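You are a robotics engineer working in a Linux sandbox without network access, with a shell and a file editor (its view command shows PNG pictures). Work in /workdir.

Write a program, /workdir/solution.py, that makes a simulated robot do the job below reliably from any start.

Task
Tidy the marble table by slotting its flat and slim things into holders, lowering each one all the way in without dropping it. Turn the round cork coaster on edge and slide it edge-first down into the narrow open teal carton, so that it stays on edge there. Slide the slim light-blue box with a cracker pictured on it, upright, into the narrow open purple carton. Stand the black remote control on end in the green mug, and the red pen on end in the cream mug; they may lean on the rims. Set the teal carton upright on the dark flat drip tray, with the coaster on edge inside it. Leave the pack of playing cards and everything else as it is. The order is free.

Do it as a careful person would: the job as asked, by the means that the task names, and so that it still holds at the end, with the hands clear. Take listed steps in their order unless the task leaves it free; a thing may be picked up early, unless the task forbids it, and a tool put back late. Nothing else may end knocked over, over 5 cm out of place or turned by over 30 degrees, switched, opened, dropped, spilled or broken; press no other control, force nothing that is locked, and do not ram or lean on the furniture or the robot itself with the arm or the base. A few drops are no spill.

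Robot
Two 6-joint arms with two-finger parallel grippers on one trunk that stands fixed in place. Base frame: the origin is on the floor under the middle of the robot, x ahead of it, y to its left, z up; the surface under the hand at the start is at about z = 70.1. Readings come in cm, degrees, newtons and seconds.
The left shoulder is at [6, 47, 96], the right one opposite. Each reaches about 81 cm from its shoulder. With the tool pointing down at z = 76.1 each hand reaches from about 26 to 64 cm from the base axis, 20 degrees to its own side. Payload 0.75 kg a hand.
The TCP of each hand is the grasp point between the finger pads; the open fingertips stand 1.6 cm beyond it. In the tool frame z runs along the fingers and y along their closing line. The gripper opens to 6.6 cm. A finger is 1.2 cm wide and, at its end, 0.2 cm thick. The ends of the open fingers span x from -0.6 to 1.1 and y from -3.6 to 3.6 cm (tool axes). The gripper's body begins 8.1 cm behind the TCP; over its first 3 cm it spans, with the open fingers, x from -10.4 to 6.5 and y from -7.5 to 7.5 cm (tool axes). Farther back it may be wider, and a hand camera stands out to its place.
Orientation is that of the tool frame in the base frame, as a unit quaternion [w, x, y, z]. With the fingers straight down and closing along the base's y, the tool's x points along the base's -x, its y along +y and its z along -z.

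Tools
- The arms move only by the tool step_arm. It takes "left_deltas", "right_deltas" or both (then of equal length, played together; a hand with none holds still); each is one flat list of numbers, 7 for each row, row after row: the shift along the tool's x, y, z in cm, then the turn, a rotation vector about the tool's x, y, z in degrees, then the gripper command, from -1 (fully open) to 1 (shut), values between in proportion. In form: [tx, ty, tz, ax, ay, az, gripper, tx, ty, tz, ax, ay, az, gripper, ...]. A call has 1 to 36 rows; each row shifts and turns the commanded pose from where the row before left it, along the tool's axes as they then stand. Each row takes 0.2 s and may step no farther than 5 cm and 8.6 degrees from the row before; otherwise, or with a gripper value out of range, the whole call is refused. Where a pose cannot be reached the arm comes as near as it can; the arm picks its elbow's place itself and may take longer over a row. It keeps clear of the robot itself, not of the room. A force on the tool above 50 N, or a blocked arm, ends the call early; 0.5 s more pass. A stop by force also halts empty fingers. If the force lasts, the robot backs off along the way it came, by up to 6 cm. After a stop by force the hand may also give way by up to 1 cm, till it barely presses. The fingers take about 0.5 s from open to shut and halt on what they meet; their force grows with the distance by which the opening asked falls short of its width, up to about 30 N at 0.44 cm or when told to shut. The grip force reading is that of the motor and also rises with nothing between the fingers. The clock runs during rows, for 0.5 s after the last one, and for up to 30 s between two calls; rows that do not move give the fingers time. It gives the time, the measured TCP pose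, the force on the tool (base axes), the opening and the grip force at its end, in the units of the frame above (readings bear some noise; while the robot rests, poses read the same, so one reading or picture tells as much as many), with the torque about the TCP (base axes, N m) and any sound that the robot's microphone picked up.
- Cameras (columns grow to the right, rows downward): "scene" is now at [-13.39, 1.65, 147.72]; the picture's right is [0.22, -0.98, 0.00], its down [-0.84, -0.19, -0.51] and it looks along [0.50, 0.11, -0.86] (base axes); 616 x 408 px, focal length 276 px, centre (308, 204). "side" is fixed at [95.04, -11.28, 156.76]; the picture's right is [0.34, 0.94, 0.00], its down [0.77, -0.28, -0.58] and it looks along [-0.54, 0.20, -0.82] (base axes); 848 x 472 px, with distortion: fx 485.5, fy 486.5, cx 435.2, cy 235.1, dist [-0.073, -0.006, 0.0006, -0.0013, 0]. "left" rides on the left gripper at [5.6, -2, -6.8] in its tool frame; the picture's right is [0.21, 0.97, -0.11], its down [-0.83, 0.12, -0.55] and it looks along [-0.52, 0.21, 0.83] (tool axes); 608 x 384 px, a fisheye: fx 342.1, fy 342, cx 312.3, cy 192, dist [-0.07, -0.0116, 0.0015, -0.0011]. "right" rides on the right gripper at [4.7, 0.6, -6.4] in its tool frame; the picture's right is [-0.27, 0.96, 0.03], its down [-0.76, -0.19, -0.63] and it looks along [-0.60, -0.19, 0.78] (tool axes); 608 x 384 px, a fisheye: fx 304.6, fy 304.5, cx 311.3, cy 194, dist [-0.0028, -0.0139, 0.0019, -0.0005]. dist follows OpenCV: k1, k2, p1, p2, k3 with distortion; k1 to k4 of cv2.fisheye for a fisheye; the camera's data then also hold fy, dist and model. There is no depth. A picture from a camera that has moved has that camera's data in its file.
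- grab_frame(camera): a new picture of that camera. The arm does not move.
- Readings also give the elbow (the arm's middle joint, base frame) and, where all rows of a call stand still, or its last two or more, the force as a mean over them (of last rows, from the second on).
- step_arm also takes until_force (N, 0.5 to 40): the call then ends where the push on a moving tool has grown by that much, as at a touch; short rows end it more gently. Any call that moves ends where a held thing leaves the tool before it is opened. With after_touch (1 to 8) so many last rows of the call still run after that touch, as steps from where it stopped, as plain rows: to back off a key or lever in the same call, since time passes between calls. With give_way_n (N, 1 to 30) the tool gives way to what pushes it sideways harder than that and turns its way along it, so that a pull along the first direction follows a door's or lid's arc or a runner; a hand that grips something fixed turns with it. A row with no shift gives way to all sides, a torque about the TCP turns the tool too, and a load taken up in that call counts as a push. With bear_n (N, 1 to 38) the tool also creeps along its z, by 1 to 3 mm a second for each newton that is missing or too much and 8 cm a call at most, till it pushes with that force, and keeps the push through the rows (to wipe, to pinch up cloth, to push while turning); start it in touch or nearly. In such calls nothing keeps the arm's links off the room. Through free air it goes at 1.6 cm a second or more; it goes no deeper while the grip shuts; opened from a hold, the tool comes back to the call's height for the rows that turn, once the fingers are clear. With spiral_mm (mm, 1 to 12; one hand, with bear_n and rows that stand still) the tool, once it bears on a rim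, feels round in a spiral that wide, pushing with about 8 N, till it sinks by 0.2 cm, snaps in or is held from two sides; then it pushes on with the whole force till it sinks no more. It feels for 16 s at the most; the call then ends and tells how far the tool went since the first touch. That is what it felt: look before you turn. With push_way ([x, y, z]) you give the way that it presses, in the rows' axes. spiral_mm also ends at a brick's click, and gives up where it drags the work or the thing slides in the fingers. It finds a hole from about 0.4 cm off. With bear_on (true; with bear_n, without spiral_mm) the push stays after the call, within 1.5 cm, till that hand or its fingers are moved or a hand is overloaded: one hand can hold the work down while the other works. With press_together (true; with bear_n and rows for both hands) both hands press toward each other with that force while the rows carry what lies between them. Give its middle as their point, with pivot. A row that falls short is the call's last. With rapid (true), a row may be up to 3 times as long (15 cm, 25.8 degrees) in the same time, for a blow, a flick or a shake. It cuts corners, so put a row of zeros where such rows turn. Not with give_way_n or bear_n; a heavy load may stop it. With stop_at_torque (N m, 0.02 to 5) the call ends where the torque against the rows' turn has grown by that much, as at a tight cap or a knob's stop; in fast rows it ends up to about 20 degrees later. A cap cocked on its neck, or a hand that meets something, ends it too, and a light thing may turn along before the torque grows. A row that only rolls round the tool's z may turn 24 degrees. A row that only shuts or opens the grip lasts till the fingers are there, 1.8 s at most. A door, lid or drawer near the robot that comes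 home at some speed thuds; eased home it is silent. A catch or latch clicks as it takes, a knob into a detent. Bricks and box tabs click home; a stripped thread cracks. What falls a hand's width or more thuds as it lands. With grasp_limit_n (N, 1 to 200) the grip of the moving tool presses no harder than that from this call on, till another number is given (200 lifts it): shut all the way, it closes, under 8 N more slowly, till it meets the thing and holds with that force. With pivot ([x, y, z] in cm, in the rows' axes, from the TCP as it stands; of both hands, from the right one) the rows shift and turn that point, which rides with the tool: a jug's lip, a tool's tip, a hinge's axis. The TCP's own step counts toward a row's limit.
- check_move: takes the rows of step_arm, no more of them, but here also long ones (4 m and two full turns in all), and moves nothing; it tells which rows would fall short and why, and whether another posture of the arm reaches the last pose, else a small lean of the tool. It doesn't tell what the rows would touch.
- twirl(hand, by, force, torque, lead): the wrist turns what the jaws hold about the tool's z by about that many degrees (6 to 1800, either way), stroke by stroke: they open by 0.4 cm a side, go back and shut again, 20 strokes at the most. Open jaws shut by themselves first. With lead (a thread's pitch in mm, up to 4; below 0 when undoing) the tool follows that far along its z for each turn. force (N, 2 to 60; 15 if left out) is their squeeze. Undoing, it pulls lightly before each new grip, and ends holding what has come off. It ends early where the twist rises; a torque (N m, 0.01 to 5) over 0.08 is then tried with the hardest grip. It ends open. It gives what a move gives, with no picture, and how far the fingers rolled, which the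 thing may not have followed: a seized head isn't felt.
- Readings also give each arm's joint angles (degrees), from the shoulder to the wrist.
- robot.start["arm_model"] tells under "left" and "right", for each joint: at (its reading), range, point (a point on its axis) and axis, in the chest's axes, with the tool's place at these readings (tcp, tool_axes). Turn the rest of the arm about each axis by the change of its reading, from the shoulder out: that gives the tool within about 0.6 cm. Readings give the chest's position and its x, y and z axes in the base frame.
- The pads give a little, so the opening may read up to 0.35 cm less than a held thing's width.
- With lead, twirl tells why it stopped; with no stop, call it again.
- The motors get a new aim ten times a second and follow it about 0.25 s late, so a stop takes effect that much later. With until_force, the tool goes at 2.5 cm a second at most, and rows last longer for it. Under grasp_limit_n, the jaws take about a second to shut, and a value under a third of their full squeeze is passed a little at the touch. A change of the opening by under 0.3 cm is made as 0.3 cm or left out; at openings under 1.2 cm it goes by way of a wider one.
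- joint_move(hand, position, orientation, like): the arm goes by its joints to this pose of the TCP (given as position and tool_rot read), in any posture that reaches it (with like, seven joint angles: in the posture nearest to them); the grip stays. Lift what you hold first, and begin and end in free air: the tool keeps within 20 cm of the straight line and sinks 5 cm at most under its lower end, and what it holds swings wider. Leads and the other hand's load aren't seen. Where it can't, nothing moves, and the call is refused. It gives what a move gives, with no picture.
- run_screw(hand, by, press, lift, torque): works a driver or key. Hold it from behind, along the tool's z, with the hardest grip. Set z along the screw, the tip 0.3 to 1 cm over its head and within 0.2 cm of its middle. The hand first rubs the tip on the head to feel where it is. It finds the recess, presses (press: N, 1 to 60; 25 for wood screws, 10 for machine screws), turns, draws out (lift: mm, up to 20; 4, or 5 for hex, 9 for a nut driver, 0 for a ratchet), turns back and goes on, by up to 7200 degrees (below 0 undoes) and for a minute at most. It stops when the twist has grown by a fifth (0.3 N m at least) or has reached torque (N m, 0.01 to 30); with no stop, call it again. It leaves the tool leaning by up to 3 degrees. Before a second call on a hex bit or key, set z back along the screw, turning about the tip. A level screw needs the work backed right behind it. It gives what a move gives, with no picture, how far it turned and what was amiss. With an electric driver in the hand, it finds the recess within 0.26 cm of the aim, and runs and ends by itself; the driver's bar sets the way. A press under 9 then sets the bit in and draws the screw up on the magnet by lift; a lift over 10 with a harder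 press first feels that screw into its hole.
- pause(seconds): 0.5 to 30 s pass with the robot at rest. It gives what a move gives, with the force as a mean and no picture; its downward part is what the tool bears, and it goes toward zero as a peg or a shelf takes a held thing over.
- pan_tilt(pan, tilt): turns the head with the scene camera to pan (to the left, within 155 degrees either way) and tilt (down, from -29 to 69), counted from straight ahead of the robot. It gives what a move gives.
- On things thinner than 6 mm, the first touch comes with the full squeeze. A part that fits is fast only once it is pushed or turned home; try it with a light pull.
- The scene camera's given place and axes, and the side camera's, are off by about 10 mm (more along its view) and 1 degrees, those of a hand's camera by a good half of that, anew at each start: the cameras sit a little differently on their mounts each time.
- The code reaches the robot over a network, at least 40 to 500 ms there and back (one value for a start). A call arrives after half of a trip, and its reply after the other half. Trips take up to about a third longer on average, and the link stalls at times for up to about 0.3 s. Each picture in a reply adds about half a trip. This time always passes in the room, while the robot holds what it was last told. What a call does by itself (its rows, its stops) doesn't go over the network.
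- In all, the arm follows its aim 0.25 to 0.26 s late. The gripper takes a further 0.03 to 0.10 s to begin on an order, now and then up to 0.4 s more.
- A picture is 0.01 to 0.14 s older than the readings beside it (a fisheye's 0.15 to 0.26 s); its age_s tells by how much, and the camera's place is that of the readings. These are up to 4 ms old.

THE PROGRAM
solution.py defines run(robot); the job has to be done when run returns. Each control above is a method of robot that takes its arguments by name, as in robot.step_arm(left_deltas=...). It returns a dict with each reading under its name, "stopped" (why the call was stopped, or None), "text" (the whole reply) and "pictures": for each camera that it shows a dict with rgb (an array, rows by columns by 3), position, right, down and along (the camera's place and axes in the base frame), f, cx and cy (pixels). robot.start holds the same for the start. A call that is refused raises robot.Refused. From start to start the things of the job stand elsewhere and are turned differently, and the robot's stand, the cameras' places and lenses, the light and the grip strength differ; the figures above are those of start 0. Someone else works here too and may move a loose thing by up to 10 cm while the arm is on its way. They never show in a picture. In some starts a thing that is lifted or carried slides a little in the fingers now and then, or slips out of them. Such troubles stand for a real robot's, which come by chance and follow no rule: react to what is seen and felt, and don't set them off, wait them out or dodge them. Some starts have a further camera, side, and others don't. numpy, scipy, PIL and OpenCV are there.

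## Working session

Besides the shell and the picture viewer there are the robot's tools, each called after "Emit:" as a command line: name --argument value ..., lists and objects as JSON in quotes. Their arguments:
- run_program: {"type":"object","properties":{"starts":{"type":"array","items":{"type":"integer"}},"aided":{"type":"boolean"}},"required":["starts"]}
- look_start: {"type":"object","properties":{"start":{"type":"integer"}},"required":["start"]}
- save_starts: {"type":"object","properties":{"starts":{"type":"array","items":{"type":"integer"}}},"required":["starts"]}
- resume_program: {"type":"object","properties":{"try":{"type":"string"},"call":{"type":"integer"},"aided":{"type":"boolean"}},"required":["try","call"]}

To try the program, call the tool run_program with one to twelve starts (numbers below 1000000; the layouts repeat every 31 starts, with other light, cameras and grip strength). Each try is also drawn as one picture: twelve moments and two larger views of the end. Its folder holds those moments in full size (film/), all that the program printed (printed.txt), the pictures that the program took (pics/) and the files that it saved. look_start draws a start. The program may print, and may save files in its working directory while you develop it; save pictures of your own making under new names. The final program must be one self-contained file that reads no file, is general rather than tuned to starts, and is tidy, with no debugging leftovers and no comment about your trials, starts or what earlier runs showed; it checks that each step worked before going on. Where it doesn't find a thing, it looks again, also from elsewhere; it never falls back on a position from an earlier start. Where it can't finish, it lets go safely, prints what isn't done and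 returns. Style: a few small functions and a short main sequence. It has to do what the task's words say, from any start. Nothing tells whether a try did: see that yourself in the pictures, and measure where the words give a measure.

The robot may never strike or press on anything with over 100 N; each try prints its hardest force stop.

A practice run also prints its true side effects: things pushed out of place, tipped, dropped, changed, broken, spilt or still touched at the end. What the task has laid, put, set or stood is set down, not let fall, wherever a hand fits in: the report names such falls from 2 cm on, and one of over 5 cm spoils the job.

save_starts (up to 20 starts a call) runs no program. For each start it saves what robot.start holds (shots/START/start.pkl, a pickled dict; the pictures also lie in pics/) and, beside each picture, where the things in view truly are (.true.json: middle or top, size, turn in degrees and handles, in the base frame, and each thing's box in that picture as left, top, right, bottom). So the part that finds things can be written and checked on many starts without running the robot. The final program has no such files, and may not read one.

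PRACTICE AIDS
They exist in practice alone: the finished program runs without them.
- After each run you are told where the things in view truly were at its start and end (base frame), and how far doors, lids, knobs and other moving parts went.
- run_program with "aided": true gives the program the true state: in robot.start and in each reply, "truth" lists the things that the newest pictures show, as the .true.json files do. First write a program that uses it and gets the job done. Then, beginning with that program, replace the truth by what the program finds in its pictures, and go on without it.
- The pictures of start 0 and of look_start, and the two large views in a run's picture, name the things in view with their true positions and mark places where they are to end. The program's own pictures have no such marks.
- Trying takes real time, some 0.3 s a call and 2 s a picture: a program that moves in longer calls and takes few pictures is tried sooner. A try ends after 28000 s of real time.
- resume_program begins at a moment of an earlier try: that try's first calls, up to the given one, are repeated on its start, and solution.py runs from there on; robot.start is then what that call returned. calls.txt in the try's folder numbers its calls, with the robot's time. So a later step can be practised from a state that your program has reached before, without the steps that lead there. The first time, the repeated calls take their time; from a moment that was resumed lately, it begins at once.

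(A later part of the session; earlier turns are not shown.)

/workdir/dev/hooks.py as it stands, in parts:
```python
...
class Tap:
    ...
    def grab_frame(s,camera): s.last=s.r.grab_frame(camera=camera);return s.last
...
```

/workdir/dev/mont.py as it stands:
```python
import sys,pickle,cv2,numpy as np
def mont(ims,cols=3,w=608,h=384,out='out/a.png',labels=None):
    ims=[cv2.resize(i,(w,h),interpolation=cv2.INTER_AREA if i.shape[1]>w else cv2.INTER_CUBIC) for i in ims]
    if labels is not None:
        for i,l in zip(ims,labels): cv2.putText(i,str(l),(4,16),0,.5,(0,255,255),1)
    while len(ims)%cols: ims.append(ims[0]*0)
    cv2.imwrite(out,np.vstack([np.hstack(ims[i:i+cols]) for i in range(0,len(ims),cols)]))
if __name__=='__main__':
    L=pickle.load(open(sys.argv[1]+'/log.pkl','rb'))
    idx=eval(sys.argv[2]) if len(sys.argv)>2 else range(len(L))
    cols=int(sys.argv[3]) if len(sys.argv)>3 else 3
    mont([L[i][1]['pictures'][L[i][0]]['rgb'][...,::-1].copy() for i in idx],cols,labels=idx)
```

```bash
cd /workdir && cat src/a_geometry.py src/b_shapes.py src/e_room.py
```

```text
"""Tidy the marble table: slot the coaster, cracker box, remote and pen into their holders.

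Lengths are in cm, angles in degrees, poses are 4x4 matrices in the base frame.
"""
from collections import Counter, namedtuple
from contextlib import suppress
from copy import copy, deepcopy
from itertools import combinations, product

import cv2
import numpy as np
from numpy.linalg import inv, norm
from scipy.ndimage import distance_transform_edt, gaussian_filter, grey_erosion, map_coordinates
from scipy.spatial import ConvexHull, Delaunay
from scipy.spatial.transform import Rotation

X, Y, Z = 0, 1, 2


# ---------------------------------------------------------------- poses and kinematics

def turn(axis, angle):
    """Rotation about one axis; an array of angles gives a stack of them."""
    a = np.radians(np.asarray(angle, float))
    pose = np.tile(np.eye(4), a.shape + (1, 1))
    i, j = (axis + 1) % 3, (axis + 2) % 3
    pose[..., i, i] = pose[..., j, j] = np.cos(a)
    pose[..., j, i], pose[..., i, j] = np.sin(a), -np.sin(a)
    return pose


def shift(x=0.0, y=0.0, z=0.0):
    """Translation; arrays give a stack of them."""
    pose = np.tile(np.eye(4), np.broadcast(x, y, z).shape + (1, 1))
    pose[..., X, 3], pose[..., Y, 3], pose[..., Z, 3] = x, y, z
    return pose


def nudge(step):
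    """The pose for a shift and a rotation vector (six numbers)."""
    pose = np.eye(4)
    pose[:3, :3], pose[:3, 3] = cv2.Rodrigues(np.radians(step[3:6]))[0], step[:3]
    return pose


def step_between(first, second):
    """The six numbers that lead from one pose to another, in the axes of the first."""
    step = inv(first) @ second
    return np.r_[step[:3, 3], Rotation.from_matrix(step[:3, :3]).as_rotvec(degrees=True)]


def place(pose, points):
    """Points as seen from outside a pose (or from outside each of a stack of poses)."""
    return points @ np.swapaxes(pose[..., :3, :3], -1, -2) + pose[..., None, :3, 3]


def unit(vectors):
    return vectors / (norm(vectors, axis=-1, keepdims=True) + 1e-9)


def wrap(angle):
    return (angle + 180) % 360 - 180


SHOULDER = {"left": np.array([6.0, 47.0, 96.0]), "right": np.array([6.0, -47.0, 96.0])}
OTHER = {"left": "right", "right": "left"}
UPPER_ARM, ELBOW_OFFSET, FOREARM, HAND = 30.0, 6.0, 30.0, 20.0
JOINT_MIN = np.array([-120.0, -60.0, 30.0, -170.0, 8.0, -170.0])
JOINT_MAX = np.array([120.0, 68.0, 165.0, 170.0, 122.0, 170.0])


def links(side, q):
    """Poses of the elbow, the wrist and the tool for joint angles q."""
    q = np.moveaxis(np.asarray(q), -1, 0)
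    elbow = (shift(*SHOULDER[side]) @ turn(Z, q[0]) @ turn(Y, q[1])
             @ shift(ELBOW_OFFSET, 0, UPPER_ARM) @ turn(Y, q[2]))
    wrist = elbow @ shift(z=FOREARM) @ turn(Z, q[3]) @ turn(Y, q[4])
    return elbow, wrist, wrist @ turn(Z, q[5]) @ shift(z=HAND)


def tool_pose(side, q):
    return links(side, q)[2]


def joints_for(side, pose):
    """Joint angles (elbow up, wrist bent forward) for tool poses; NaN beyond reach."""
    w = pose[..., :3, 3] - HAND * pose[..., :3, Z] - SHOULDER[side]
    span, upper = norm(w, axis=-1), np.hypot(UPPER_ARM, ELBOW_OFFSET)
    waist = np.degrees(np.arctan2(w[..., Y], w[..., X]))
    slope = np.arccos(w[..., Z] / span)
    with np.errstate(invalid="ignore"):
        rise = np.arccos((upper**2 + span**2 - FOREARM**2) / (2 * upper * span))
        drop = np.arccos((FOREARM**2 + span**2 - upper**2) / (2 * FOREARM * span))
        shoulder = np.degrees(slope - rise - np.arctan2(ELBOW_OFFSET, UPPER_ARM))
        pitch = np.degrees(slope + drop)
        m = turn(Y, -pitch) @ turn(Z, -waist) @ pose
        wrist = np.degrees([np.arctan2(m[..., Y, Z], m[..., X, Z]),
                            np.arccos(np.clip(m[..., Z, Z], -1, 1)),
                            np.arctan2(m[..., Z, Y], -m[..., Z, X])])
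    return np.stack([waist, shoulder, pitch - shoulder, *wrist], axis=-1)


def joint_room(q):
    """Degrees left to the nearest joint limit; negative where the posture cannot be taken."""
    return np.nan_to_num(np.minimum(q - JOINT_MIN, JOINT_MAX - q).min(-1), nan=-99.0)


def read_joints(reply, side):
    """The six joint angles of a reply, counted the same way round for both arms."""
    q = np.array(reply[f"{side}_joint angles"])[[0, 1, 3, 4, 5, 6]]
    return q * [-1, 1, 1, -1, 1, -1] if side == "left" else q


def read_pose(reply, side):
    pose = shift(*reply[f"{side}_position"])
    pose[:3, :3] = Rotation.from_quat(np.roll(reply[f"{side}_tool_rot"], -1)).as_matrix()
    return pose


# ---------------------------------------------------------------- shapes

# Hue (from, to), saturation (from, to) and brightness (from, to) against the grey marble.
COLOURS = {
    "red": (-28, 20, 0.18, 9, 0.15, 9),
    "purple": (15, 88, 0.10, 9, 0.05, 9),
    "light blue": (92, 138, 0.14, 0.64, 0.20, 9),
    "slate": (135, 192, 0.09, 0.58, -1, 0.58),
    "teal": (164, 212, 0.16, 9, 0.15, 9),
    "green": (208, 245, 0.20, 9, 0.08, 9),
    "cork": (-76, -36, 0.31, 9, 0.15, 9),
    "cream": (-98, -46, 0.075, 0.36, 0.22, 9),
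    "card": (-88, -28, 0.06, 0.34, 0.05, 9),
    "black": (-200, 200, -1, 0.13, -1, 0.64),
    "marble": (-200, 200, -1, 0.10, 0.66, 9),
}
COLOUR_INDEX = {None: -1, **{name: i for i, name in enumerate(COLOURS)}}


class Shape:
    """A convex body. paint is its colour, or a function of a point and its face's normal;
    rough is how far the real outline may lie off this one; headings are the turns worth trying;
    faces seen at a slant (its sine) of less than sliver do not show."""

    def __init__(self, corners, paint=None, rough=0.08, halo=0.0, sliver=0.0,
                 headings=range(0, 180, 20)):
        hull = ConvexHull(corners)
        self.rough, self.sliver, self.headings = rough, sliver, headings
        self.corners = hull.points[hull.vertices]
        self.planes = np.unique(hull.equations.round(4), axis=0)
        self.middle = (self.corners.min(0) + self.corners.max(0)) / 2
        self.size = np.ptp(self.corners, axis=0)
        self.paint = paint if callable(paint) else lambda point, normal: paint
        self.sample_faces(hull, halo)
        self.sample_edges(hull)

    def sample_faces(self, hull, halo, count=400):
        """Spread points over the faces, and a halo of points round a flat body."""
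        random = np.random.default_rng(0)
        facets = hull.points[hull.simplices]
        area = norm(np.cross(facets[:, 1] - facets[:, 0], facets[:, 2] - facets[:, 0]), axis=1)
        chosen = np.searchsorted(area.cumsum() / area.sum(), (np.arange(count) + 0.5) / count)
        self.points = np.einsum("nk,nki->ni", random.dirichlet([1, 1, 1], count), facets[chosen])
        self.normals = hull.equations[chosen, :3]
        self.colours = np.array([COLOUR_INDEX[self.paint(*sample)]
                                 for sample in zip(self.points, self.normals)])
        self.main_colour = np.bincount(self.colours[self.colours >= 0], minlength=1).argmax()
        waist = self.points[np.abs(self.normals[:, Z]) < 0.7] - self.middle
        waist = waist[::max(1, len(waist) // 40)] if halo else waist[:0]
        self.halo = self.middle + waist * (1 + 2 * halo / self.size) * [1, 1, 0]

    def sample_edges(self, hull, spacing=0.5):
        """Spread points along the border of each face, anticlockwise as seen from outside."""
        samples = []
        for facet, k in product(range(len(hull.simplices)), range(3)):
            own, other = hull.equations[[facet, hull.neighbors[facet, k]], :3]
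            apex, start, end = hull.points[np.roll(hull.simplices[facet], -k)]
            if own @ other > 0.9999:
                continue
            way = unit(end - start) * np.sign(np.cross(end - start, apex - start) @ own)
            count = int(np.clip(round(norm(end - start) / spacing), 1, 30))
            for part in (np.arange(count) + 0.5) / count:
                point = start + part * (end - start)
                colour, beyond = self.paint(point, own), self.paint(point, other)
                border = beyond not in (colour, None)
                samples.append((point, way, own, other, COLOUR_INDEX[colour], border))
        self.edges = [np.array(column) for column in zip(*samples)]

    def gap(self, points):
        """How far points lie outside the body (negative inside)."""
        return (points @ self.planes[:, :3].T + self.planes[:, 3]).max(-1)

    def hit(self, eye, rays, open_top=False):
        """Distance at which each ray from the eye meets the body (inf if it misses)."""
        slope = rays @ self.planes[:, :3].T + 1e-9
        crossing = -(self.planes[:, :3] @ eye + self.planes[:, 3]) / slope
        enter = np.where(slope < 0, crossing, 0).max(-1)
        leave = np.where(slope > 0, crossing, np.inf).min(-1)
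        let_in = open_top & (eye[Z] + enter * rays[:, Z] > self.corners[:, Z].max() - 0.01)
        return np.where(enter < leave, np.where(let_in, leave, enter), np.inf)


def block(xs, ys, zs):
    return np.array(list(product(xs, ys, zs)), float)


def slab(length, width, zs, radius=0.0):
    """Corners of a centred rectangle with rounded corners at each of the heights zs."""
    angles = np.radians(np.arange(0, 360, 15) + 7.5)
    ring = np.c_[np.cos(angles), np.sin(angles)]
    ring = radius * 1.006 * ring + np.sign(ring) * (np.array([length, width]) / 2 - radius)
    return np.array([(x, y, z) for z in zs for x, y in ring])


def carton(colour):
    def paint(point, normal):
        if abs(normal[Z]) > 0.9:
            return "card" if normal[Z] > 0 else None
        label = abs(normal[X]) > 0.7 and normal[Z] < 0.05
        return None if label or point[Z] < 0.3 else colour
    return Shape(np.r_[slab(13.0, 5.85, [0, 4.4]), slab(12.4, 5.25, [7.5])], paint, 0.14, sliver=0.13)


def mug(colour):
    def paint(point, normal):
        return "cream" if normal[Z] > 0.9 else colour
    return Shape(slab(7.75, 7.75, [0.3, 9.45], 3.87), paint, headings=[0])


def cracker_box():
    def paint(point, normal):
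        pictured = abs(normal[X]) > 0.9 and 0.4 < point[Z] < 6
        return None if pictured else "light blue"
    return Shape(slab(6.7, 3.82, [0, 12.5]), paint)


def pen():
    def paint(point, normal):
        return "red" if point[X] < 2 else "black"
    barrel = place(shift(z=0.5) @ turn(Y, 90), slab(1, 1, [-6.3, 5.4], 0.5))
    return Shape(barrel, paint, halo=0.8, headings=range(0, 360, 8))


def finger(sign):
    """The tapering end of a finger, measured from its pad."""
    sections = np.r_[block([-0.22, 0.76], [0, 0.15], [1.6]), block([-1.79, 1.97], [0.4], [-3]),
                     block([-2.3, 1.69], [2.12], [-3])]
    return Shape(sections * [1, sign, 1], rough=0.01,
                 paint=lambda point, normal: "black" if point[Z] > -1.5 else None)


SHAPES = {
    "coaster": Shape(slab(9.55, 9.55, [0, 0.6], 4.77), "cork", headings=[0]),
    "green mug": mug("green"),
    "cracker box": cracker_box(),
    "purple carton": carton("purple"),
    "teal carton": carton("teal"),
    "cream mug": mug("cream"),
    "remote": Shape(slab(17.6, 4.55, [0.3, 1.45], 1.4), "black", rough=0.12, halo=1.2),
    "pen": pen(),
    "tray": Shape(np.r_[slab(24.8, 15.3, [0.5, 1.5], 3), slab(16.4, 17.6, [0.5, 1.3])],
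                  "slate", rough=0.35, halo=1.5),
}
FINGERS = {sign: finger(sign) for sign in (-1, 1)}
KNUCKLES = {sign: Shape(block([-2.6, 3.0], [0.5 * sign, 2.8 * sign], [-3.0, -7.3]))
            for sign in (-1, 1)}
PALM = [Shape(block([-3.2, 3.2], [-7.5, 7.5], [-7.3, -9.7])),
        Shape(block([-3.2, 3.2], [-3.2, 3.2], [-9.7, -22.5])),
        Shape(block([-10.6, -3.2], [-2.4, 2.4], [-9.0, -13.6]))]
ARM = Shape(block([-3, 3], [-3.5, 3.5], [-2, 31]))
FOOT = Shape(np.r_[slab(19, 19, [-12.6, -5], 9.5), slab(10, 10, [2], 5)])
PLATFORM_EDGE = 18.0
PLATFORM = Shape(block([-22, PLATFORM_EDGE], [-60, 60], [75.2, 83.4]))


# ---------------------------------------------------------------- room to move

ARMS_APART = 21.0


def lattice(xs, ys, zs, pitch):
    """Points that fill a box."""
    return block(*(np.linspace(a, b, int(np.ceil(abs(b - a) / pitch)) + 1) for a, b in (xs, ys, zs)))


def hand_points(opening):
    """Points on the fingers, their rail, the wrist, the motor and the camera, in the tool's axes."""
    sections = [(1.6, -0.3, 0.8, 0.2), (-0.7, -1.3, 1.4, 1.2), (-3, -2.3, 2.0, 2.1),
                (-5, -2.6, 2.7, 2.6)]
    fingers = [block([x0, x1], [-opening / 2 - thickness, opening / 2 + thickness], [z])
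               for z, x0, x1, thickness in sections]
    return np.vstack([*fingers, lattice([-1.9, 1.9], [-7.5, 7.5], [-8.1, -10.5], 3.8),
                      lattice([-3.2, 3.2], [-3.2, 3.2], [-8.1, -22.5], 7.2),
                      lattice([-11, -6], [-2.3, 2.3], [-9.0, -13.6], 5),
                      block([6.4], [-2.3, 2.3], [-6.6, -9.5])])


def squeeze(room, least, ample):
    """A cost that is 0 with ample room, rises to 1 at the least room and is endless below."""
    return np.where(room < least, np.inf, np.clip((ample - room) / (ample - least), 0, 1)**2)


def strain(q):
    """The cost of postures: near joint limits, or with the camera bracket near the forearm."""
    q = np.nan_to_num(q)
    bracket = np.maximum(104 - q[..., 4], 140 - np.abs(q[..., 5]))
    return squeeze(np.minimum(joint_room(q), bracket), 0, 12) + squeeze(q[..., 4], 8, 30)


def overhang(points, margin=1.8):
    """How far points must go forward before they can rise past the robot's platform."""
    below = points[points[:, Z] < PLATFORM.corners[:, Z].max()]
    level = below * [1, 1, 0] + PLATFORM.middle * [0, 0, 1]
    return np.max(margin - below[PLATFORM.gap(level) < margin, X] + PLATFORM_EDGE, initial=0)


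def skeleton(side, q):
    """Points along the forearm and the hand."""
    elbow, wrist, tool = (link[..., :3, 3] for link in links(side, q))
    return np.concatenate([np.linspace(elbow, wrist, 5, axis=-2), np.linspace(wrist, tool, 4, axis=-2)], -2)


class Room:
    """How far each place is from what is known to be solid, and from what may be so."""

    def __init__(self, world, without=None):
        self.world, self.floor = world, np.array([0, 0, world.table()])
        nodes = CELLS + self.floor
        solid = PLATFORM.gap(nodes)
        for name in set(world.known) - set(world.held) - world.lost - {without}:
            near = np.abs(nodes - world.middle(name)).max(-1) < SHAPES[name].size.max() / 2 + 6
            gap = SHAPES[name].gap(place(inv(world.body(name)), nodes[near]))
            solid[near] = np.minimum(solid[near], gap)
        overhung = np.minimum.accumulate(solid[..., ::-1], axis=-1)[..., ::-1]
        self.solid = np.minimum(overhung, CELLS[..., Z] + 0.4)
        taken = gaussian_filter(world.clutter.astype(np.float32), 0.9) > 0.38
        taken |= (CELLS[..., X] > 83) & (CELLS[..., Z] < 28)
        self.doubtful = distance_transform_edt(~taken) - distance_transform_edt(taken)

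    def gap(self, field, points):
        index = np.moveaxis(points - self.floor - CELLS[0, 0, 0], -1, 0)
        return map_coordinates(field, index, order=1, mode="nearest")

    def clearance(self, side, q):
        """The clearance of the hand and of what it holds, in each of the postures q."""
        world = self.world
        points = [hand_points(world.reply[f"{side}_width"])]
        points += [place(inv(world.tool(side)) @ body, shape.edges[0][::4])
                   for shape, body in world.load(side)]
        points = place(world.tool(side, q=q), np.vstack(points))
        other = skeleton(OTHER[side], read_joints(world.reply, OTHER[side]))
        apart = norm(skeleton(side, q)[..., None, :] - other, axis=-1).min((-1, -2)) - ARMS_APART
        return np.minimum(self.gap(np.minimum(self.solid, self.doubtful), points).min(-1), apart)

    def crowding(self, points, allowance=0.0):
        """The cost of having each set of points where it is."""
        solid, doubtful = ((self.gap(field, points) + allowance).min(-1)
                           for field in (self.solid, self.doubtful))
        return 2 * squeeze(solid, 0.7, 2.3) + np.maximum(2 - doubtful, 0)**2

    def cost(self, side, tools, opening, back, rise):
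        """The cost of tool poses that are left by backing off or by rising."""
        tools = np.array([tools, tools @ shift(z=-back), shift(z=rise) @ tools])
        q = self.world.joints(side, tools)
        cost = np.where(np.ptp(q, axis=0).max(-1) < 70, strain(q).max(0), np.inf)
        points, able = hand_points(opening), np.flatnonzero(np.isfinite(cost))
        fingertips = 0.42 * np.maximum(points[:, Z] + 3.5, 0)
        for some in np.array_split(able, len(able) // 2000 + 1):
            placed = place(tools.reshape(3, -1, 4, 4)[:2 if back else 1, some], points)
            as_read = place(tool_pose(side, q[0].reshape(-1, 6)[some]), points)
            cost.flat[some] += self.crowding(placed, fingertips).max(0)
            cost.flat[some] += 6 * np.maximum(0.8 - PLATFORM.gap(as_read).min(-1), 0)
        return cost
```

```bash
cd /workdir && export OMP_NUM_THREADS=1; cat dev/n.sh; cat dev/g8.py; python3 dev/g8.py '023*' | head -20; sed -n 100,114p runs/023_start86/calls.txt | cut -c1-160
```

```text
#!/bin/bash
# notes without moves
grep -v "^         move" /workdir/runs/$1/notes.txt | sed 's/  */ /g; s/\[ /[/g; s/ \]/]/g; s/-0\. /0 /g; s/\b0\. /0 /g' | cut -c1-190
exec(open('/workdir/dev/lib.py').read())
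import os,re
for d in sorted(sum((glob.glob('/workdir/runs/'+p) for p in sys.argv[1].split(',')),[])):
    run=os.path.basename(d);txt=open(d+'/notes.txt').read()
    if '> let_go coaster teal' not in txt: continue
    a,b=txt.split('> let_go coaster teal')[:2];i=int(re.findall(r'  pic (\d+)',a)[-1]);mv=re.findall(r'miss \[(.*?)\]',a)[-1].split()
    def T(i,n):
        t=[t for t in pickle.load(open(f'{d}/l{i:03d}.pkl','rb'))[3] or [] if t['name']==n];return t[0] if t else None
    w,c=at(run,i);tool=w.tool(w.held['coaster']);c0=T(i,'coaster');k=T(i,'peppermint tea box');N=len(glob.glob(d+'/l[0-9]*.pkl'))
    later=[T(j,'coaster') for j in (i+1,i+2,N-1)];P=place(inv(w.pose('teal carton'))@tool,hand_points(2.9)[:12])
    print(run[:3],run[9:],'tilt',c0['tilt'],'foot %.1f'%(c0['foot_top_z'][0]-k['foot_top_z'][0]),'->',[(t['tilt'],round(t['foot_top_z'][0]-k['foot_top_z'][0],1)) if t else None for t in later],'ktilt',k['tilt'],'miss',mv[2],'toolz %.2f'%tool[2,2],'low %.1f'%P[:,2].min(),'th',c0['size'][2],'yaw',(c0['yaw']-k['yaw']+90)%180-90)
023 39 tilt 92 foot -0.3 -> [(92, -1.6), (92, -1.6), (92, -1.6)] ktilt 0 miss 0.06 toolz -0.98 low 8.4 th 0.6 yaw 2.0
023 42 tilt 90 foot 1.2 -> [(90, 0.2), (90, 0.2), (90, 0.2)] ktilt 0 miss 0.28 toolz -0.90 low 9.5 th 0.6 yaw 3.0
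023 54 tilt 90 foot 0.9 -> [(90, -0.1), (90, -0.1), (90, -0.1)] ktilt 0 miss 0.26 toolz -0.73 low 9.5 th 0.6 yaw 0.0
023 55 tilt 88 foot 1.7 -> [(90, -1.0), (90, -1.0), (90, -1.0)] ktilt 0 miss -0.1 toolz -0.79 low 10.2 th 0.6 yaw 18.0
023 70 tilt 90 foot 0.1 -> [(90, -1.6), (90, -1.6), (90, -1.6)] ktilt 0 miss 0.34 toolz -0.99 low 9.2 th 0.6 yaw 1.0
023 73 tilt 89 foot 1.2 -> [(90, -1.6), (90, -1.6), (90, -1.6)] ktilt 0 miss 0.43 toolz -0.90 low 9.8 th 0.6 yaw 5.0
023 85 tilt 91 foot 0.8 -> [(90, -0.1), (90, -0.1), (90, -0.1)] ktilt 0 miss -0.02 toolz -0.72 low 9.8 th 0.6 yaw -2.0
023 86 tilt 90 foot 0.5 -> [(125, -0.3), (125, -0.3), (125, -0.3)] ktilt 0 miss -0.2 toolz -0.69 low 9.4 th 0.6 yaw 0.0
100 247.0 s step_arm
101 248.1 s step_arm
102 249.3 s step_arm
103 251.2 s step_arm
104 251.5 s grab_frame
105 252.4 s grab_frame
106 256.1 s step_arm
107 256.4 s grab_frame
108 257.3 s grab_frame
109 260.1 s step_arm
110 262.2 s step_arm
111 266.0 s step_arm
112 266.2 s grab_frame
113 275.4 s step_arm
114 277.3 s step_arm
```

```bash
cd /workdir && export OMP_NUM_THREADS=1; cat dev/lib.py dev/truth.py dev/g4.py; cat src/c_view.py
```

```text
import sys,pickle,glob,json,time; sys.path.insert(0,'/workdir/dev')
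from mont import mont
for f in sorted(glob.glob('/workdir/src/*.py')): exec(compile(open(f).read(),f,'exec'))
exec(open('/workdir/dev/truth.py').read())
def layout(s):
    from summ import truth
    th=[]
    for k in [s]*(s<40)+[s%31,s%31+31]:
        if k<40: th=list(truth(k).values())+th
    return th
class Fake:
    def __init__(s,start): s.start=start; s.cur=start
    def grab_frame(s,camera): return s.cur
def load_world(path):
    d=pickle.load(open(path,'rb'));w=World(Fake(pickle.load(open('/workdir/shots/0/start.pkl','rb'))))
    w.belief.mean=d.pop('mean');w.belief.cov=d.pop('cov');w.__dict__.update(d);return w
def heightmap(w,things=()):
    h=np.minimum(((Room(w).doubtful<0)*CELLS[...,2]).max(-1),11);im=cv2.applyColorMap((h*22).astype(np.uint8),cv2.COLORMAP_VIRIDIS);im=cv2.resize(im[::-1,::-1],None,fx=4,fy=4,interpolation=0)
    px=lambda p:(int((95-p[1])*4+2),int((89-p[0])*4+2))
    for n in w.known:
        for p in place(w.body(n),SHAPES[n].edges[0][::3]): cv2.circle(im,px(p),0,(255,255,255))
    for t in things:
        if t['name']=='embossed glass': cv2.circle(im,px(t['centre']),16,(0,0,255))
        if t['name']=='mug' and 'centre' in t: d=turn(Z,t['yaw'])[:3,0];cv2.line(im,px(t['centre']+2*d),px(t['centre']+5.9*d),(0,0,255))
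    return im

def replay(d,n=None):
    st,L=pickle.load(open(d+'/log.pkl','rb'));f=Fake(st);w=World(f)
    for c,r,l in L[:n]: f.cur=r;w.reply=l;w.look(c)
    return w
def true_world(s):
    st=pickle.load(open(f'shots/{s}/start.pkl','rb'));th=layout(s);TP=true_poses(th);w=World(Fake(st))
    tops=[t['top'] for t in th if t['name']=='mug' and 'top' in t];c=[t for t in th if t['name']=='pack of cards'][0]
    z=TP['purple carton'][0][2,3]
    if 'green mug' not in TP:
        ms=tops+[np.array(t['centre'])-1.8*turn(Z,t['yaw'])[:3,0] for t in th if t['name']=='mug' and 'centre' in t]
        ms=sorted([m for m in ms if norm(np.subtract(m,c['centre'])[:2])>4],key=lambda m:m[0]+m[1]);TP['green mug']=(shift(*ms[0][:2],z),1);TP['cream mug']=(shift(*ms[-1][:2],z),1)
    w.belief.mean[w.belief.slots['table']]=z-TABLE_HEIGHT
    for n,(P,k) in TP.items():
        P=P.copy();P[2,3]=z+(7.5 if n=='coaster' else 0);w.put(n,P,UNPLACED);w.belief.mean[w.belief.slots[n,'size']]=k-1
    w.clutter[:]=False
    for t in th:
        if 'centre' not in t or 'yaw' not in t: continue
        L=place(inv(shift(*t['centre'][:2],0)@turn(Z,t['yaw'])),CELLS.reshape(-1,3)).reshape(CELLS.shape);x,y,h=np.moveaxis(L,-1,0)
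        if t['name']=='embossed glass': w.clutter|=(np.hypot(x,y)<5)&(h<11.5)
        if t['name']=='mug':
            w.clutter|=(x>2.5)&(x<6.5)&(abs(y)<1.5)&(h<9)
            if norm(np.subtract(t['centre'],c['centre'])[:2])<5: w.clutter|=(np.hypot(x+1.8,y)<4.7)&(h<11.5)
        if t['name'] in('pack of cards','crisp box'): w.clutter|=(abs(x)<t['size'][0]/2+.7)&(abs(y)<t['size'][1]/2+.7)&(h<(11.5 if 'pack' in t['name'] else 7))
    return w
def NOTE(*a): pass
def at(run,i):
    "world just before picture i, and that picture's camera"
    d0=glob.glob(f'/workdir/runs/{run}')[0]
    cam,p,st,tr=pickle.load(open(f'{d0}/l{i:03d}.pkl','rb'));p['rgb']=cv2.imdecode(p['rgb'],1)
    f=Fake(pickle.load(open('/workdir/shots/0/start.pkl','rb')));w=World(f);d=pickle.loads(st)
    w.belief.mean=d.pop('mean');w.belief.cov=d.pop('cov');w.clutter=np.unpackbits(d.pop('bits'))[:w.clutter.size].reshape(w.clutter.shape)>0;w.__dict__.update(d)
    f.cur={'pictures':{cam:p},'truth':tr};return w,cam
np.set_printoptions(precision=2,suppress=True,linewidth=200)
def true_poses(things):
    "name -> (pose with origin at foot, scale)"
    out={};mugs=[]
    for t in things:
        n=t['name']
        if n=='mug':
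            if 'top' in t: continue
            p=np.r_[np.array(t['centre'][:2])-1.8*turn(Z,t['yaw'])[:2,0],t['foot_top_z'][0],t['yaw']]
            mugs=[m for m in mugs if norm((p-m)[:2])>5]+[p]
        M={'remote control':('remote',90,1),'pen':('pen',0,None),'coaster':('coaster',0,0),'cracker box':('cracker box',90,2),'peppermint tea box':('teal carton',0,0),'berry tea box':('purple carton',0,0),'drip tray':('tray',0,0),'pack of cards':('cards',90,1)}
        if n in M:
            k,a,i=M[n];nom={'remote':17.5,'coaster':9.6,'cracker box':12.5,'teal carton':13.45,'purple carton':13.45,'tray':24.9,'cards':9.3}
            out[k]=(shift(*t['centre'][:2],t['centre'][2]-t['size'][2]/2)@turn(Z,t['yaw']+a),1 if i is None else t['size'][i]/nom[k])
    if 'cards' in out and len(mugs)==3:
        c=out['cards'][0][:3,3];mugs.sort(key=lambda m:norm(m[:2]-c[:2]));o=sorted(mugs[1:],key=lambda m:m[0]+m[1])
        for k,m in (('green mug',o[0]),('cream mug',o[1])): out[k]=(shift(*m[:3])@turn(Z,m[3]),1)
    out.pop('cards',None)
    return out
def sc(s): return np.diag([s,s,s,1.])
def overlay(w,camera,pic,seen=(),z=1.5):
    v=View(camera,pic);im=cv2.resize(pic['rgb'][...,::-1],None,fx=z,fy=z)
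    for n in w.known:
        P=w.in_view(n,v);pts,ways,own,other,_,_=SHAPES[n].edges;sight=pts-inv(P)[:3,3]
        use=((own*sight).sum(1)<0)&(((other*sight).sum(1)>0)|((own*other).sum(1)<.5))
        q=place(P,pts[use]);q=q[q[:,2]>0]
        for u in v.project(q): cv2.circle(im,tuple(np.clip((u+.5)*z,-9,9999).astype(int).tolist()),1,(0,255,255) if n in seen else (255,0,255) if n in w.lost else (0,0,255),-1)
    return im
def align(w,TP):
    "rigid motion that takes the estimated layout onto the true one (about z)"
    N=[n for n in w.known if n in TP and n not in('tray','cards','pen') and n not in w.held]
    A=np.array([w.pose(n)[:3,3] for n in N]);B=np.array([TP[n][0][:3,3] for n in N]);k=norm(A-B,axis=1)<7;A,B=A[k],B[k]
    a,b=A-A.mean(0),B-B.mean(0);ang=np.degrees(np.arctan2((a[:,0]*b[:,1]-a[:,1]*b[:,0]).sum(),(a[:,:2]*b[:,:2]).sum()))
    return shift(*B.mean(0))@turn(Z,ang)@shift(*-A.mean(0))
def errors(w,TP):
    G=align(w,TP);o=[]
    for n in SHAPES:
        if n not in w.known: o.append(f'{n[:5]} MISSING');continue
        if n not in TP: continue
        P=G@w.pose(n);d=P[:3,3]-TP[n][0][:3,3];a=(step_between(TP[n][0],P)[5]+90)%180-90
        o.append(f'{n[:5]} {norm(d):.1f}'+(f'/{a:.0f}' if len(SHAPES[n].headings)>1 and 'blue' not in n else '')+('!!' if norm(d)>2 else ''))
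    return ' '.join(o)
def TRACE(*a): pass
import pickle,glob,sys,numpy as np
for d in sorted(glob.glob('runs/'+sys.argv[1])):
    fs=sorted(glob.glob(d+'/l*.pkl'));last={}
    for f in fs[::-1]:
        t=pickle.load(open(f,'rb'))[3] or []
        for x in t:
            if x['name'] not in last and 'tilt' in x: last[x['name']]=x
        if all(k in last for k in('coaster','pen','remote control','cracker box','peppermint tea box')):break
    print(d,{k[:5]:last[k]['tilt'] for k in('coaster','pen','remote control','cracker box','peppermint tea box') if k in last})
# ---------------------------------------------------------------- pictures

def ramp(value, low, high, softness):
    """1 between low and high, falling off softly to 0 outside."""
    return np.clip(0.5 + np.minimum(value - low, high - value) / softness, 0, 1)


def surroundings(light):
    """The brightness of the background, with dark things closed over."""
    small = cv2.resize(light, None, fx=0.125, fy=0.125, interpolation=cv2.INTER_AREA)
    closed = cv2.morphologyEx(small, cv2.MORPH_CLOSE, np.ones((11, 11), np.uint8))
    return cv2.resize(cv2.GaussianBlur(closed, (0, 0), 1), light.shape[::-1])


def bare_marble(log, saturation, light):
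    """Where the picture is grey, light and smooth; the embossed glasses are not smooth."""
    grain = np.abs(log - cv2.GaussianBlur(log, (0, 0), 2))
    grain = cv2.medianBlur(np.clip(2000 * grain, 0, 255).astype(np.uint8), 15)
    grey = grey_erosion(saturation < 0.13, 11) & (saturation < 0.09) & (light > 0.4)
    smooth = grain < 5 + 2 * np.percentile(grain[grey] if grey.any() else 0, 30)
    cores = cv2.erode((grey & smooth).astype(np.uint8), np.ones((9, 9)))
    _, patches, stats, _ = cv2.connectedComponentsWithStats(cores)
    return cv2.dilate(cores * (stats[patches, cv2.CC_STAT_AREA] > 400), np.ones((7, 7))) > 0


def stated_pose(picture):
    pose = shift(*picture["position"])
    axes = np.array([picture["right"], picture["down"], picture["along"]]).T
    pose[:3, :3] = Rotation.from_matrix(axes).as_matrix()
    return pose


class View:
    """One picture: its lens, its stated pose and how much each pixel has of each colour."""

    def __init__(self, camera, picture):
        self.camera = camera
        self.focal = np.array([picture["f"], picture.get("fy", picture["f"])])
        self.centre = np.array([picture["cx"], picture["cy"]]) - 0.5
        self.fisheye = np.r_[1, picture["dist"]][::-1] if camera in SHOULDER else None
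        self.stated = stated_pose(picture)
        rgb = cv2.GaussianBlur(picture["rgb"].astype(np.float32), (0, 0), 0.8)
        self.size = np.array(rgb.shape[1::-1])
        self.rays = self.coarse_rays()
        self.blind = np.where(self.rays[..., Z] < np.cos(np.radians(62)), 0, np.inf)
        rgb /= self.marble(rgb[::2, ::2])
        self.log = np.log(rgb + 0.08)
        a, b = self.log[..., 0] - self.log[..., 1], self.log[..., 2] - self.log[..., 1]
        hue, saturation, light = np.degrees(np.arctan2(b, a)), np.hypot(a, b), rgb.mean(2)
        light /= np.clip(surroundings(light), 0.85, 1.7)
        self.colours = np.stack([
            ramp(np.abs(wrap(hue - (h0 + h1) / 2)), -99, (h1 - h0) / 2, 8)
            * ramp(saturation, s0, s1, 0.06) * ramp(light, l0, l1, 0.12)
            for h0, h1, s0, s1, l0, l1 in COLOURS.values()], axis=-1)
        self.bare = bare_marble(self.log.mean(2), saturation, light)

    def project(self, points):
        """Pixels of points given in the camera's axes."""
        radius = np.hypot(points[..., X], points[..., Y]) + 1e-9
        bent = self.bend(np.minimum(np.arctan2(radius, points[..., Z]), 1.4))
        return points[..., :2] * (bent / radius)[..., None] * self.focal + self.centre

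    def bend(self, angle):
        if self.fisheye is None:
            return np.tan(angle)
        return angle * np.polyval(self.fisheye, angle**2)

    def coarse_rays(self):
        """Lines of sight of every second pixel, in the camera's axes."""
        grid = np.stack(np.meshgrid(*(np.arange(0, n, 2) for n in self.size)), axis=-1)
        flat = (grid - self.centre) / self.focal
        angles = np.linspace(0, 1.4, 200)
        angle = np.interp(norm(flat, axis=-1), self.bend(angles), angles)[..., None]
        return np.concatenate([unit(flat) * np.sin(angle), np.cos(angle)], -1).astype(np.float32)

    def marble(self, rgb):
        """The colour of the table top: the commonest bright, greyish one below the horizon."""
        light = rgb.mean(2)
        greyish = (np.ptp(rgb, axis=2) < 0.5 * light) & (light > 55) & (light < 200)
        rays = self.rays @ self.stated[:3, :3].T
        reach = (self.stated[Z, 3] - TABLE_HEIGHT) / np.maximum(-rays[..., Z], 1e-3)
        ahead = self.stated[X, 3] + reach * rays[..., X]
        on_table = greyish & (ahead > 20) & (ahead < 80)
        return np.median(rgb[on_table if on_table.sum() > 500 else light >= np.median(light)], 0)

    def pixels(self, points):
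        """Row and column of points in the camera's axes, and whether they are in the picture."""
        uv = np.rint(self.project(points)).astype(int)
        inside = ((uv >= 2) & (uv < self.size - 2)).all(-1)
        uv = np.clip(uv, 0, self.size - 1)
        return uv[..., 1], uv[..., 0], inside


def depth_map(view, shape, pose, open_top=False):
    """Distance to a body along every second pixel's line of sight; pose is in the camera's axes."""
    middle = place(pose, shape.middle)[0]
    cone = 1 - (0.55 * norm(shape.size) / norm(middle))**2
    near = view.rays @ unit(middle) > (np.sqrt(cone) if cone > 0 else -1)
    depth, back = np.full(near.shape, np.inf, np.float32), inv(pose)
    depth[near] = shape.hit(back[:3, 3], view.rays[near] @ back[:3, :3].T, open_top)
    return depth


def is_bare(view, depth, cover):
    """Whether the picture shows bare table where the body of this depth map should be."""
    expected = depth < cover
    enough = expected.sum() > max(15, 0.3 * np.isfinite(depth).sum())
    return enough and view.bare[::2, ::2][expected].mean() > 0.6


def has_moved(view, shape, before, after):
    """Whether a body's colour shows beyond the pixels that it had before, or the table in them."""
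    colours = view.colours[::2, ::2]
    gained = colours[after & ~before, shape.main_colour].sum()
    vacated = colours[before & ~after, COLOUR_INDEX["marble"]].sum()
    return gained + vacated > 0.12 * after.sum()


def likeness(view, shape, poses, cover):
    """For poses in the camera's axes: the share of the body that shows its colours less the share
    that does not, the share in view, and the area that faces the camera.

    cover is the depth of whatever may hide the body."""
    painted = shape.colours >= 0
    points, colours = place(poses, shape.points[painted]), shape.colours[painted]
    distance = norm(points, axis=-1)
    normals = shape.normals[painted] @ np.swapaxes(poses[..., :3, :3], -1, -2)
    area = np.maximum(-(normals * points).sum(-1), 0) / distance**3
    row, column, inside = view.pixels(points)
    share = area / (area.sum(-1, keepdims=True) + 1e-9)
    share *= inside & (cover[row // 2, column // 2] > distance - 0.4)
    match = (share * (2 * view.colours[row, column, colours] - 1)).sum(-1)
    if len(shape.halo):
        halo = place(poses, shape.halo)
        row, column, inside = view.pixels(halo)
        bare = inside & np.isinf(cover[row // 2, column // 2])
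        match -= (bare * (1 - view.colours[row, column, COLOUR_INDEX["marble"]])).mean(-1)
    return match, share.sum(-1), (area * distance**2).sum(-1)


def find_edges(view, shape, pose, cover, reach):
    """Look for the body's outline within reach pixels of where the pose puts it.

    Gives the points of the body, the pixels found for them, the normals there and weights."""
    points, ways, own, other, colours, border = shape.edges
    sight = unit(points - inv(pose)[:3, 3])
    seen = place(pose, points)
    row, column, inside = view.pixels(seen)
    use = (((own * sight).sum(1) < -shape.sliver) & (border | ((other * sight).sum(1) > 0))
           & (colours >= 0) & inside & (cover[row // 2, column // 2] > norm(seen, axis=1) - 0.4))
    if use.sum() < 4:
        return None
    pixels = view.project(seen[use])
    along = unit(view.project(place(pose, points[use] + 0.02 * ways[use])) - pixels)
    normals = along[:, ::-1] * [-1, 1]
    steps = np.arange(-reach - 5, reach + 6)
    lines = (pixels[:, None] + steps[:, None] * normals[:, None]).astype(np.float32)
    log = cv2.remap(view.log, lines, None, cv2.INTER_LINEAR, borderMode=cv2.BORDER_REPLICATE)
    column, row = np.moveaxis(np.clip(np.rint(lines).astype(int), 0, view.size - 1), -1, 0)
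    colour = view.colours[row, column, colours[use, None]]
    contrast = norm(np.gradient(log, axis=1), axis=-1)
    ending = cv2.filter2D(colour, -1, np.array([[1, 1, 1, 0.5, 0, -0.5, -1, -1, -1]]) / 3.5)
    merit = np.clip(ending, 0, 1) * contrast / (contrast + 0.03)
    merit *= (contrast >= np.roll(contrast, 1, 1)) & (contrast >= np.roll(contrast, -1, 1))
    best = (merit * np.exp(-0.5 * (steps / reach)**2))[:, 5:-5].argmax(1) + 5
    each = np.arange(len(best))
    before, peak, after = (contrast[each, best + k] for k in (-1, 0, 1))
    offset = steps[best] + np.clip((after - before) / (4 * peak - 2 * before - 2 * after + 1e-9), -1, 1)
    weight = merit[each, best]
    return points[use], pixels + offset[:, None] * normals, normals, weight * (weight > 0.15)
```

```bash
cd /workdir && cat > solution.py <<'EOF'
import numpy as np
def show(robot,tag):
    r=robot.grab_frame(camera='right')
    for t in r['truth']:
        if t['name'] in('coaster','peppermint tea box'): print(tag,t['name'][:5],t['centre'],t['tilt'],t['yaw'],t['foot_top_z'])
def run(robot):
    s=robot.start;print(s['left_position'],s['left_tool_rot'],s['left_width'])
    show(robot,'a')
    g=1-2*2.9/6.6
    r=robot.step_arm(left_deltas=[0,0,0,0,0,0,g]*2);print(r['left_position'],r['left_width'])
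    show(robot,'b')
    r=robot.pause(seconds=2);print(r['left_position'],r['left_width'])
    show(robot,'c')
    for k in range(3):
        r=robot.step_arm(left_deltas=[0,0,-0.7,0,0,0,g]*2);print(r['left_position'],r['left_width'])
        show(robot,'d')
EOF
```

```text
(no output)
```

Emit:
resume_program --try "023_start86" --call 109 --aided true

```text
start 86: the program ran to its end; ended at 271 s after 11 calls; force stops 0; side effects: none; picture: runs/024_start86/film.png
truly, at the start (base frame, cm): remote control middle [24.8, -5.6, 72.3], turned 174.0 degrees; mug top [33.1, -33.6, 72.1], turned -116.0 degrees; pen middle [39.4, 3.5, 71.9], turned 2.0 degrees; mug top [53.8, -9.2, 72.1], turned -14.0 degrees; coaster middle [43.6, 27.7, 79.3], turned -97.0 degrees; tea carton top [33.4, 15.1, 71.7], turned -92.0 degrees; cracker box middle [32.2, 49.3, 77.8], turned 16.0 degrees; tea carton top [43.6, 27.7, 71.7], turned -7.0 degrees; peppermint tea box middle [33.4, 15.1, 75.2], turned -92.0 degrees; drip tray middle [65.7, 12.2, 72.2], turned 82.0 degrees; pack of cards middle [38.2, -4.8, 81.9], turned -97.0 degrees; mug middle [41.4, -5.2, 76.2], turned -7.0 degrees; mug middle [55.5, -9.6, 76.2], turned -14.0 degrees; berry tea box middle [43.6, 27.7, 75.2], turned -7.0 degrees; embossed glass middle [59.6, 46.9, 76.5], turned -65.0 degrees; embossed glass middle [54.7, 58.5, 76.5], turned -40.0 degrees
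truly, at the end (base frame, cm): remote control middle [24.8, -5.6, 72.3], turned 174.0 degrees; mug top [33.1, -33.6, 72.1], turned -116.0 degrees; pen middle [39.4, 3.5, 71.9], turned 2.0 degrees; mug top [53.8, -9.2, 72.1], turned -14.0 degrees; coaster middle [66.0, 15.5, 76.9], turned 113.0 degrees; tea carton top [65.8, 15.5, 72.0], turned 120.0 degrees; cracker box middle [32.2, 49.3, 77.8], turned 16.0 degrees; peppermint tea box middle [65.8, 15.5, 75.5], turned 120.0 degrees; drip tray middle [65.7, 12.2, 72.2], turned 82.0 degrees; embossed glass middle [66.0, 35.8, 76.5], turned -4.0 degrees; berry tea box middle [43.6, 27.7, 75.2], turned -7.0 degrees; embossed glass middle [80.6, 36.0, 76.5], turned 115.0 degrees; embossed glass middle [59.6, 46.9, 76.5], turned -65.0 degrees; pack of cards middle [38.2, -4.8, 81.9], turned -97.0 degrees; embossed glass middle [70.2, 49.1, 76.5], turned -24.0 degrees; mug middle [55.5, -9.6, 76.2], turned -14.0 degrees
[65.18, 17.09, 81.85] [0.332, 0.446, 0.802, -0.215] 0.46
a coast [65.8, 15.6, 77.0] 91 119.0 [70.9, 83.1]
a peppe [65.8, 15.5, 75.5] 0 120.0 [71.7, 79.3]
[65.17, 17.09, 81.84] 2.86
b coast [66.0, 15.5, 76.9] 92 113.0 [70.9, 82.9]
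b peppe [65.8, 15.5, 75.5] 0 120.0 [71.7, 79.3]
[65.17, 17.09, 81.84] 2.86
c coast [66.0, 15.5, 76.9] 92 113.0 [70.9, 82.9]
c peppe [65.8, 15.5, 75.5] 0 120.0 [71.7, 79.3]
[64.15, 18.19, 80.04] 2.86
d coast [66.0, 15.5, 76.9] 92 113.0 [70.9, 82.9]
d peppe [65.8, 15.5, 75.5] 0 120.0 [71.7, 79.3]
[63.74, 19.02, 81.0] 2.86
d coast [66.0, 15.5, 76.9] 92 113.0 [70.9, 82.9]
d peppe [65.8, 15.5, 75.5] 0 120.0 [71.7, 79.3]
[63.41, 20.02, 82.05] 2.86
d coast [66.0, 15.5, 76.9] 92 113.0 [70.9, 82.9]
d peppe [65.8, 15.5, 75.5] 0 120.0 [71.7, 79.3]
```

```bash
cd /workdir && cat > solution.py <<'EOF'
import numpy as np
def show(robot,tag):
    r=robot.grab_frame(camera='right')
    for t in r['truth']:
        if t['name'] in('coaster',): print(tag,t['name'][:5],t['centre'],t['tilt'],t['yaw'],t['foot_top_z'])
def run(robot):
    s=robot.start;print(s['left_position'],s['left_tool_rot'],s['left_width'])
    show(robot,'a');robot.grab_frame(camera='left')
    show(robot,'a')
EOF
grep -n -A8 "let_go coaster teal" runs/023_start86/notes.txt | cut -c1-200; grep -n -B12 "let_go coaster teal" runs/023_start86/notes.txt | cut -c1-200
```

```text
124:> let_go coaster teal carton
125-         move l 1 to [-18.  55.  61. -52.  40.  74.] miss [-0.02  0.03 -0.2 ] w 2.86
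126-         move l 14 to [-16.  42.  67. -47.  45.  69.] miss [0.1  0.02 0.38] w 2.86
127-  pic 43 r 266 coas purp teal crea pen tray  
128-PLAN cracker box left 0.0 False False
129-         move r 41 to [-50. -14. 100.   0.  90.   0.] miss [-0.02  0.05 -0.06] w 6.6
130-> pick cracker box
131-         move l 27 to [  4. -13. 126.  -1.  71.  78.] miss [ 0.31 -0.07  0.33] w 6.57
132-  pic 44 l 284 coas gree crac purp teal crea pen tray  
112-         move l 1 to [-18.  47.  58. -43.  47.  62.] miss [-0.14 -0.07 -0.02] w 0.46
113-         move l 1 to [-18.  47.  58. -43.  47.  63.] miss [-0.12 -0.09  0.1 ] w 0.46
114-         move l 1 to [-18.  47.  58. -43.  47.  63.] miss [-0.01  0.08 -0.25] w 0.46
115-         move l 5 to [-18.  49.  60. -46.  44.  67.] miss [0.11 0.03 0.15] w 0.46
116-  pic 39 l 251 coas* teal crea   T:[2.  0.3 4.4] err [-0.1  0.3 -0.2] tilt 90 z76.6
117-  pic 40 r 251 coas* purp teal crea pen tray   T:[2.  0.3 4.4] err [-0.1  0.3 -0.2] tilt 90 z76.6
118-confirm teal carton True [-0.   0.   0.   0.1 -0.2  0. ] [ 4.  -0.   3.9  0.1 -0.3  0.2]
119-         move l 8 to [-18.  53.  61. -51.  41.  73.] miss [-0.03  0.05 -0.07] w 0.46
120-  pic 41 l 256 coas* teal crea tray   T:[2.  0.4 4.4] err [-0.1  0.4 -0.2] tilt 90 z72.2
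121-  pic 42 r 256 coas* purp teal crea pen tray   T:[2.  0.4 4.4] err [-0.3  0.4 -0.3] tilt 90 z72.2
122-confirm teal carton True [-0.1  0.1 -0.1  0.3 -0.4 -0.1] [ 0.8  0.1  0.7  0.3 -0.4 -0.1]
123-         move l 4 to [-18.  55.  61. -52.  40.  74.] miss [-0.02  0.03 -0.2 ] w 0.46
124:> let_go coaster teal carton
```

Emit:
resume_program --try "023_start86" --call 110 --aided true

```text
start 86: the program ran to its end; ended at 263 s after 3 calls; force stops 0; side effects: coaster is still touched; picture: runs/025_start86/film.png
truly, at the start (base frame, cm): remote control middle [24.8, -5.6, 72.3], turned 174.0 degrees; mug top [33.1, -33.6, 72.1], turned -116.0 degrees; pen middle [39.4, 3.5, 71.9], turned 2.0 degrees; mug top [53.8, -9.2, 72.1], turned -14.0 degrees; coaster middle [43.6, 27.7, 79.3], turned -97.0 degrees; tea carton top [33.4, 15.1, 71.7], turned -92.0 degrees; cracker box middle [32.2, 49.3, 77.8], turned 16.0 degrees; tea carton top [43.6, 27.7, 71.7], turned -7.0 degrees; peppermint tea box middle [33.4, 15.1, 75.2], turned -92.0 degrees; drip tray middle [65.7, 12.2, 72.2], turned 82.0 degrees; pack of cards middle [38.2, -4.8, 81.9], turned -97.0 degrees; mug middle [41.4, -5.2, 76.2], turned -7.0 degrees; mug middle [55.5, -9.6, 76.2], turned -14.0 degrees; berry tea box middle [43.6, 27.7, 75.2], turned -7.0 degrees; embossed glass middle [59.6, 46.9, 76.5], turned -65.0 degrees; embossed glass middle [54.7, 58.5, 76.5], turned -40.0 degrees
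truly, at the end (base frame, cm): remote control middle [24.8, -5.6, 72.3], turned 174.0 degrees; mug top [33.1, -33.6, 72.1], turned -116.0 degrees; pen middle [39.4, 3.5, 71.9], turned 2.0 degrees; mug top [53.8, -9.2, 72.1], turned -14.0 degrees; coaster middle [66.7, 15.3, 76.8], turned 84.0 degrees; tea carton top [65.8, 15.5, 72.0], turned 120.0 degrees; cracker box middle [32.2, 49.3, 77.8], turned 16.0 degrees; peppermint tea box middle [65.8, 15.5, 75.5], turned 120.0 degrees; drip tray middle [65.7, 12.2, 72.2], turned 82.0 degrees; embossed glass middle [66.0, 35.8, 76.5], turned -4.0 degrees; berry tea box middle [43.6, 27.7, 75.2], turned -7.0 degrees; embossed glass middle [80.6, 36.0, 76.5], turned 115.0 degrees; folded paper middle [74.6, -7.4, 72.0], its own corners [[66.7, -9.4, 71.5], [77.4, -9.5, 71.5], [76.3, -4.4, 71.5], [66.5, -8.9, 71.5]], 100% lying open; pack of cards middle [38.2, -4.8, 81.9], turned -97.0 degrees; mug middle [55.5, -9.6, 76.2], turned -14.0 degrees; embossed glass middle [59.6, 46.9, 76.5], turned -65.0 degrees
[65.17, 17.09, 81.84] [0.332, 0.447, 0.802, -0.215] 2.86
a coast [66.7, 15.3, 76.8] 98 84.0 [71.3, 82.4]
a coast [66.7, 15.3, 76.8] 98 84.0 [71.3, 82.4]
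```

```bash
cd /workdir && cat > solution.py <<'EOF'
import numpy as np
from scipy.spatial.transform import Rotation as R
def show(robot):
    r=robot.grab_frame(camera='right')
    for t in r['truth']:
        if t['name'] in('coaster',): return t['centre'],t['tilt'],t['yaw']
def run(robot):
    s=robot.start;M=R.from_quat(np.roll(s['left_tool_rot'],-1)).as_matrix();d=-M[2];ax=np.cross([0,1,0],d)
    mv=lambda rows:robot.step_arm(left_deltas=[float(x) for r in rows for x in r])
    for tilt,op in [(0,6.4),(0,6.4),(0,6.4),(3,6.4),(-3,6.4),(5,6.4),(-5,6.4),(5,6.4),(5,2.9),(-5,2.9)]:
        g=1-2*op/6.6
        mv([[0,0,0,*(ax*tilt),1]]+[[0]*6+[1]])
        a=show(robot);mv([[0]*6+[g]]*8);b=show(robot)
        print(tilt,op,a,'->',b)
        mv([[0,0,0,*(-ax*tilt),g]]+[[0]*6+[k] for k in np.linspace(g,1,8)]+[[0]*6+[1]])
EOF
```

```text
(no output)
```

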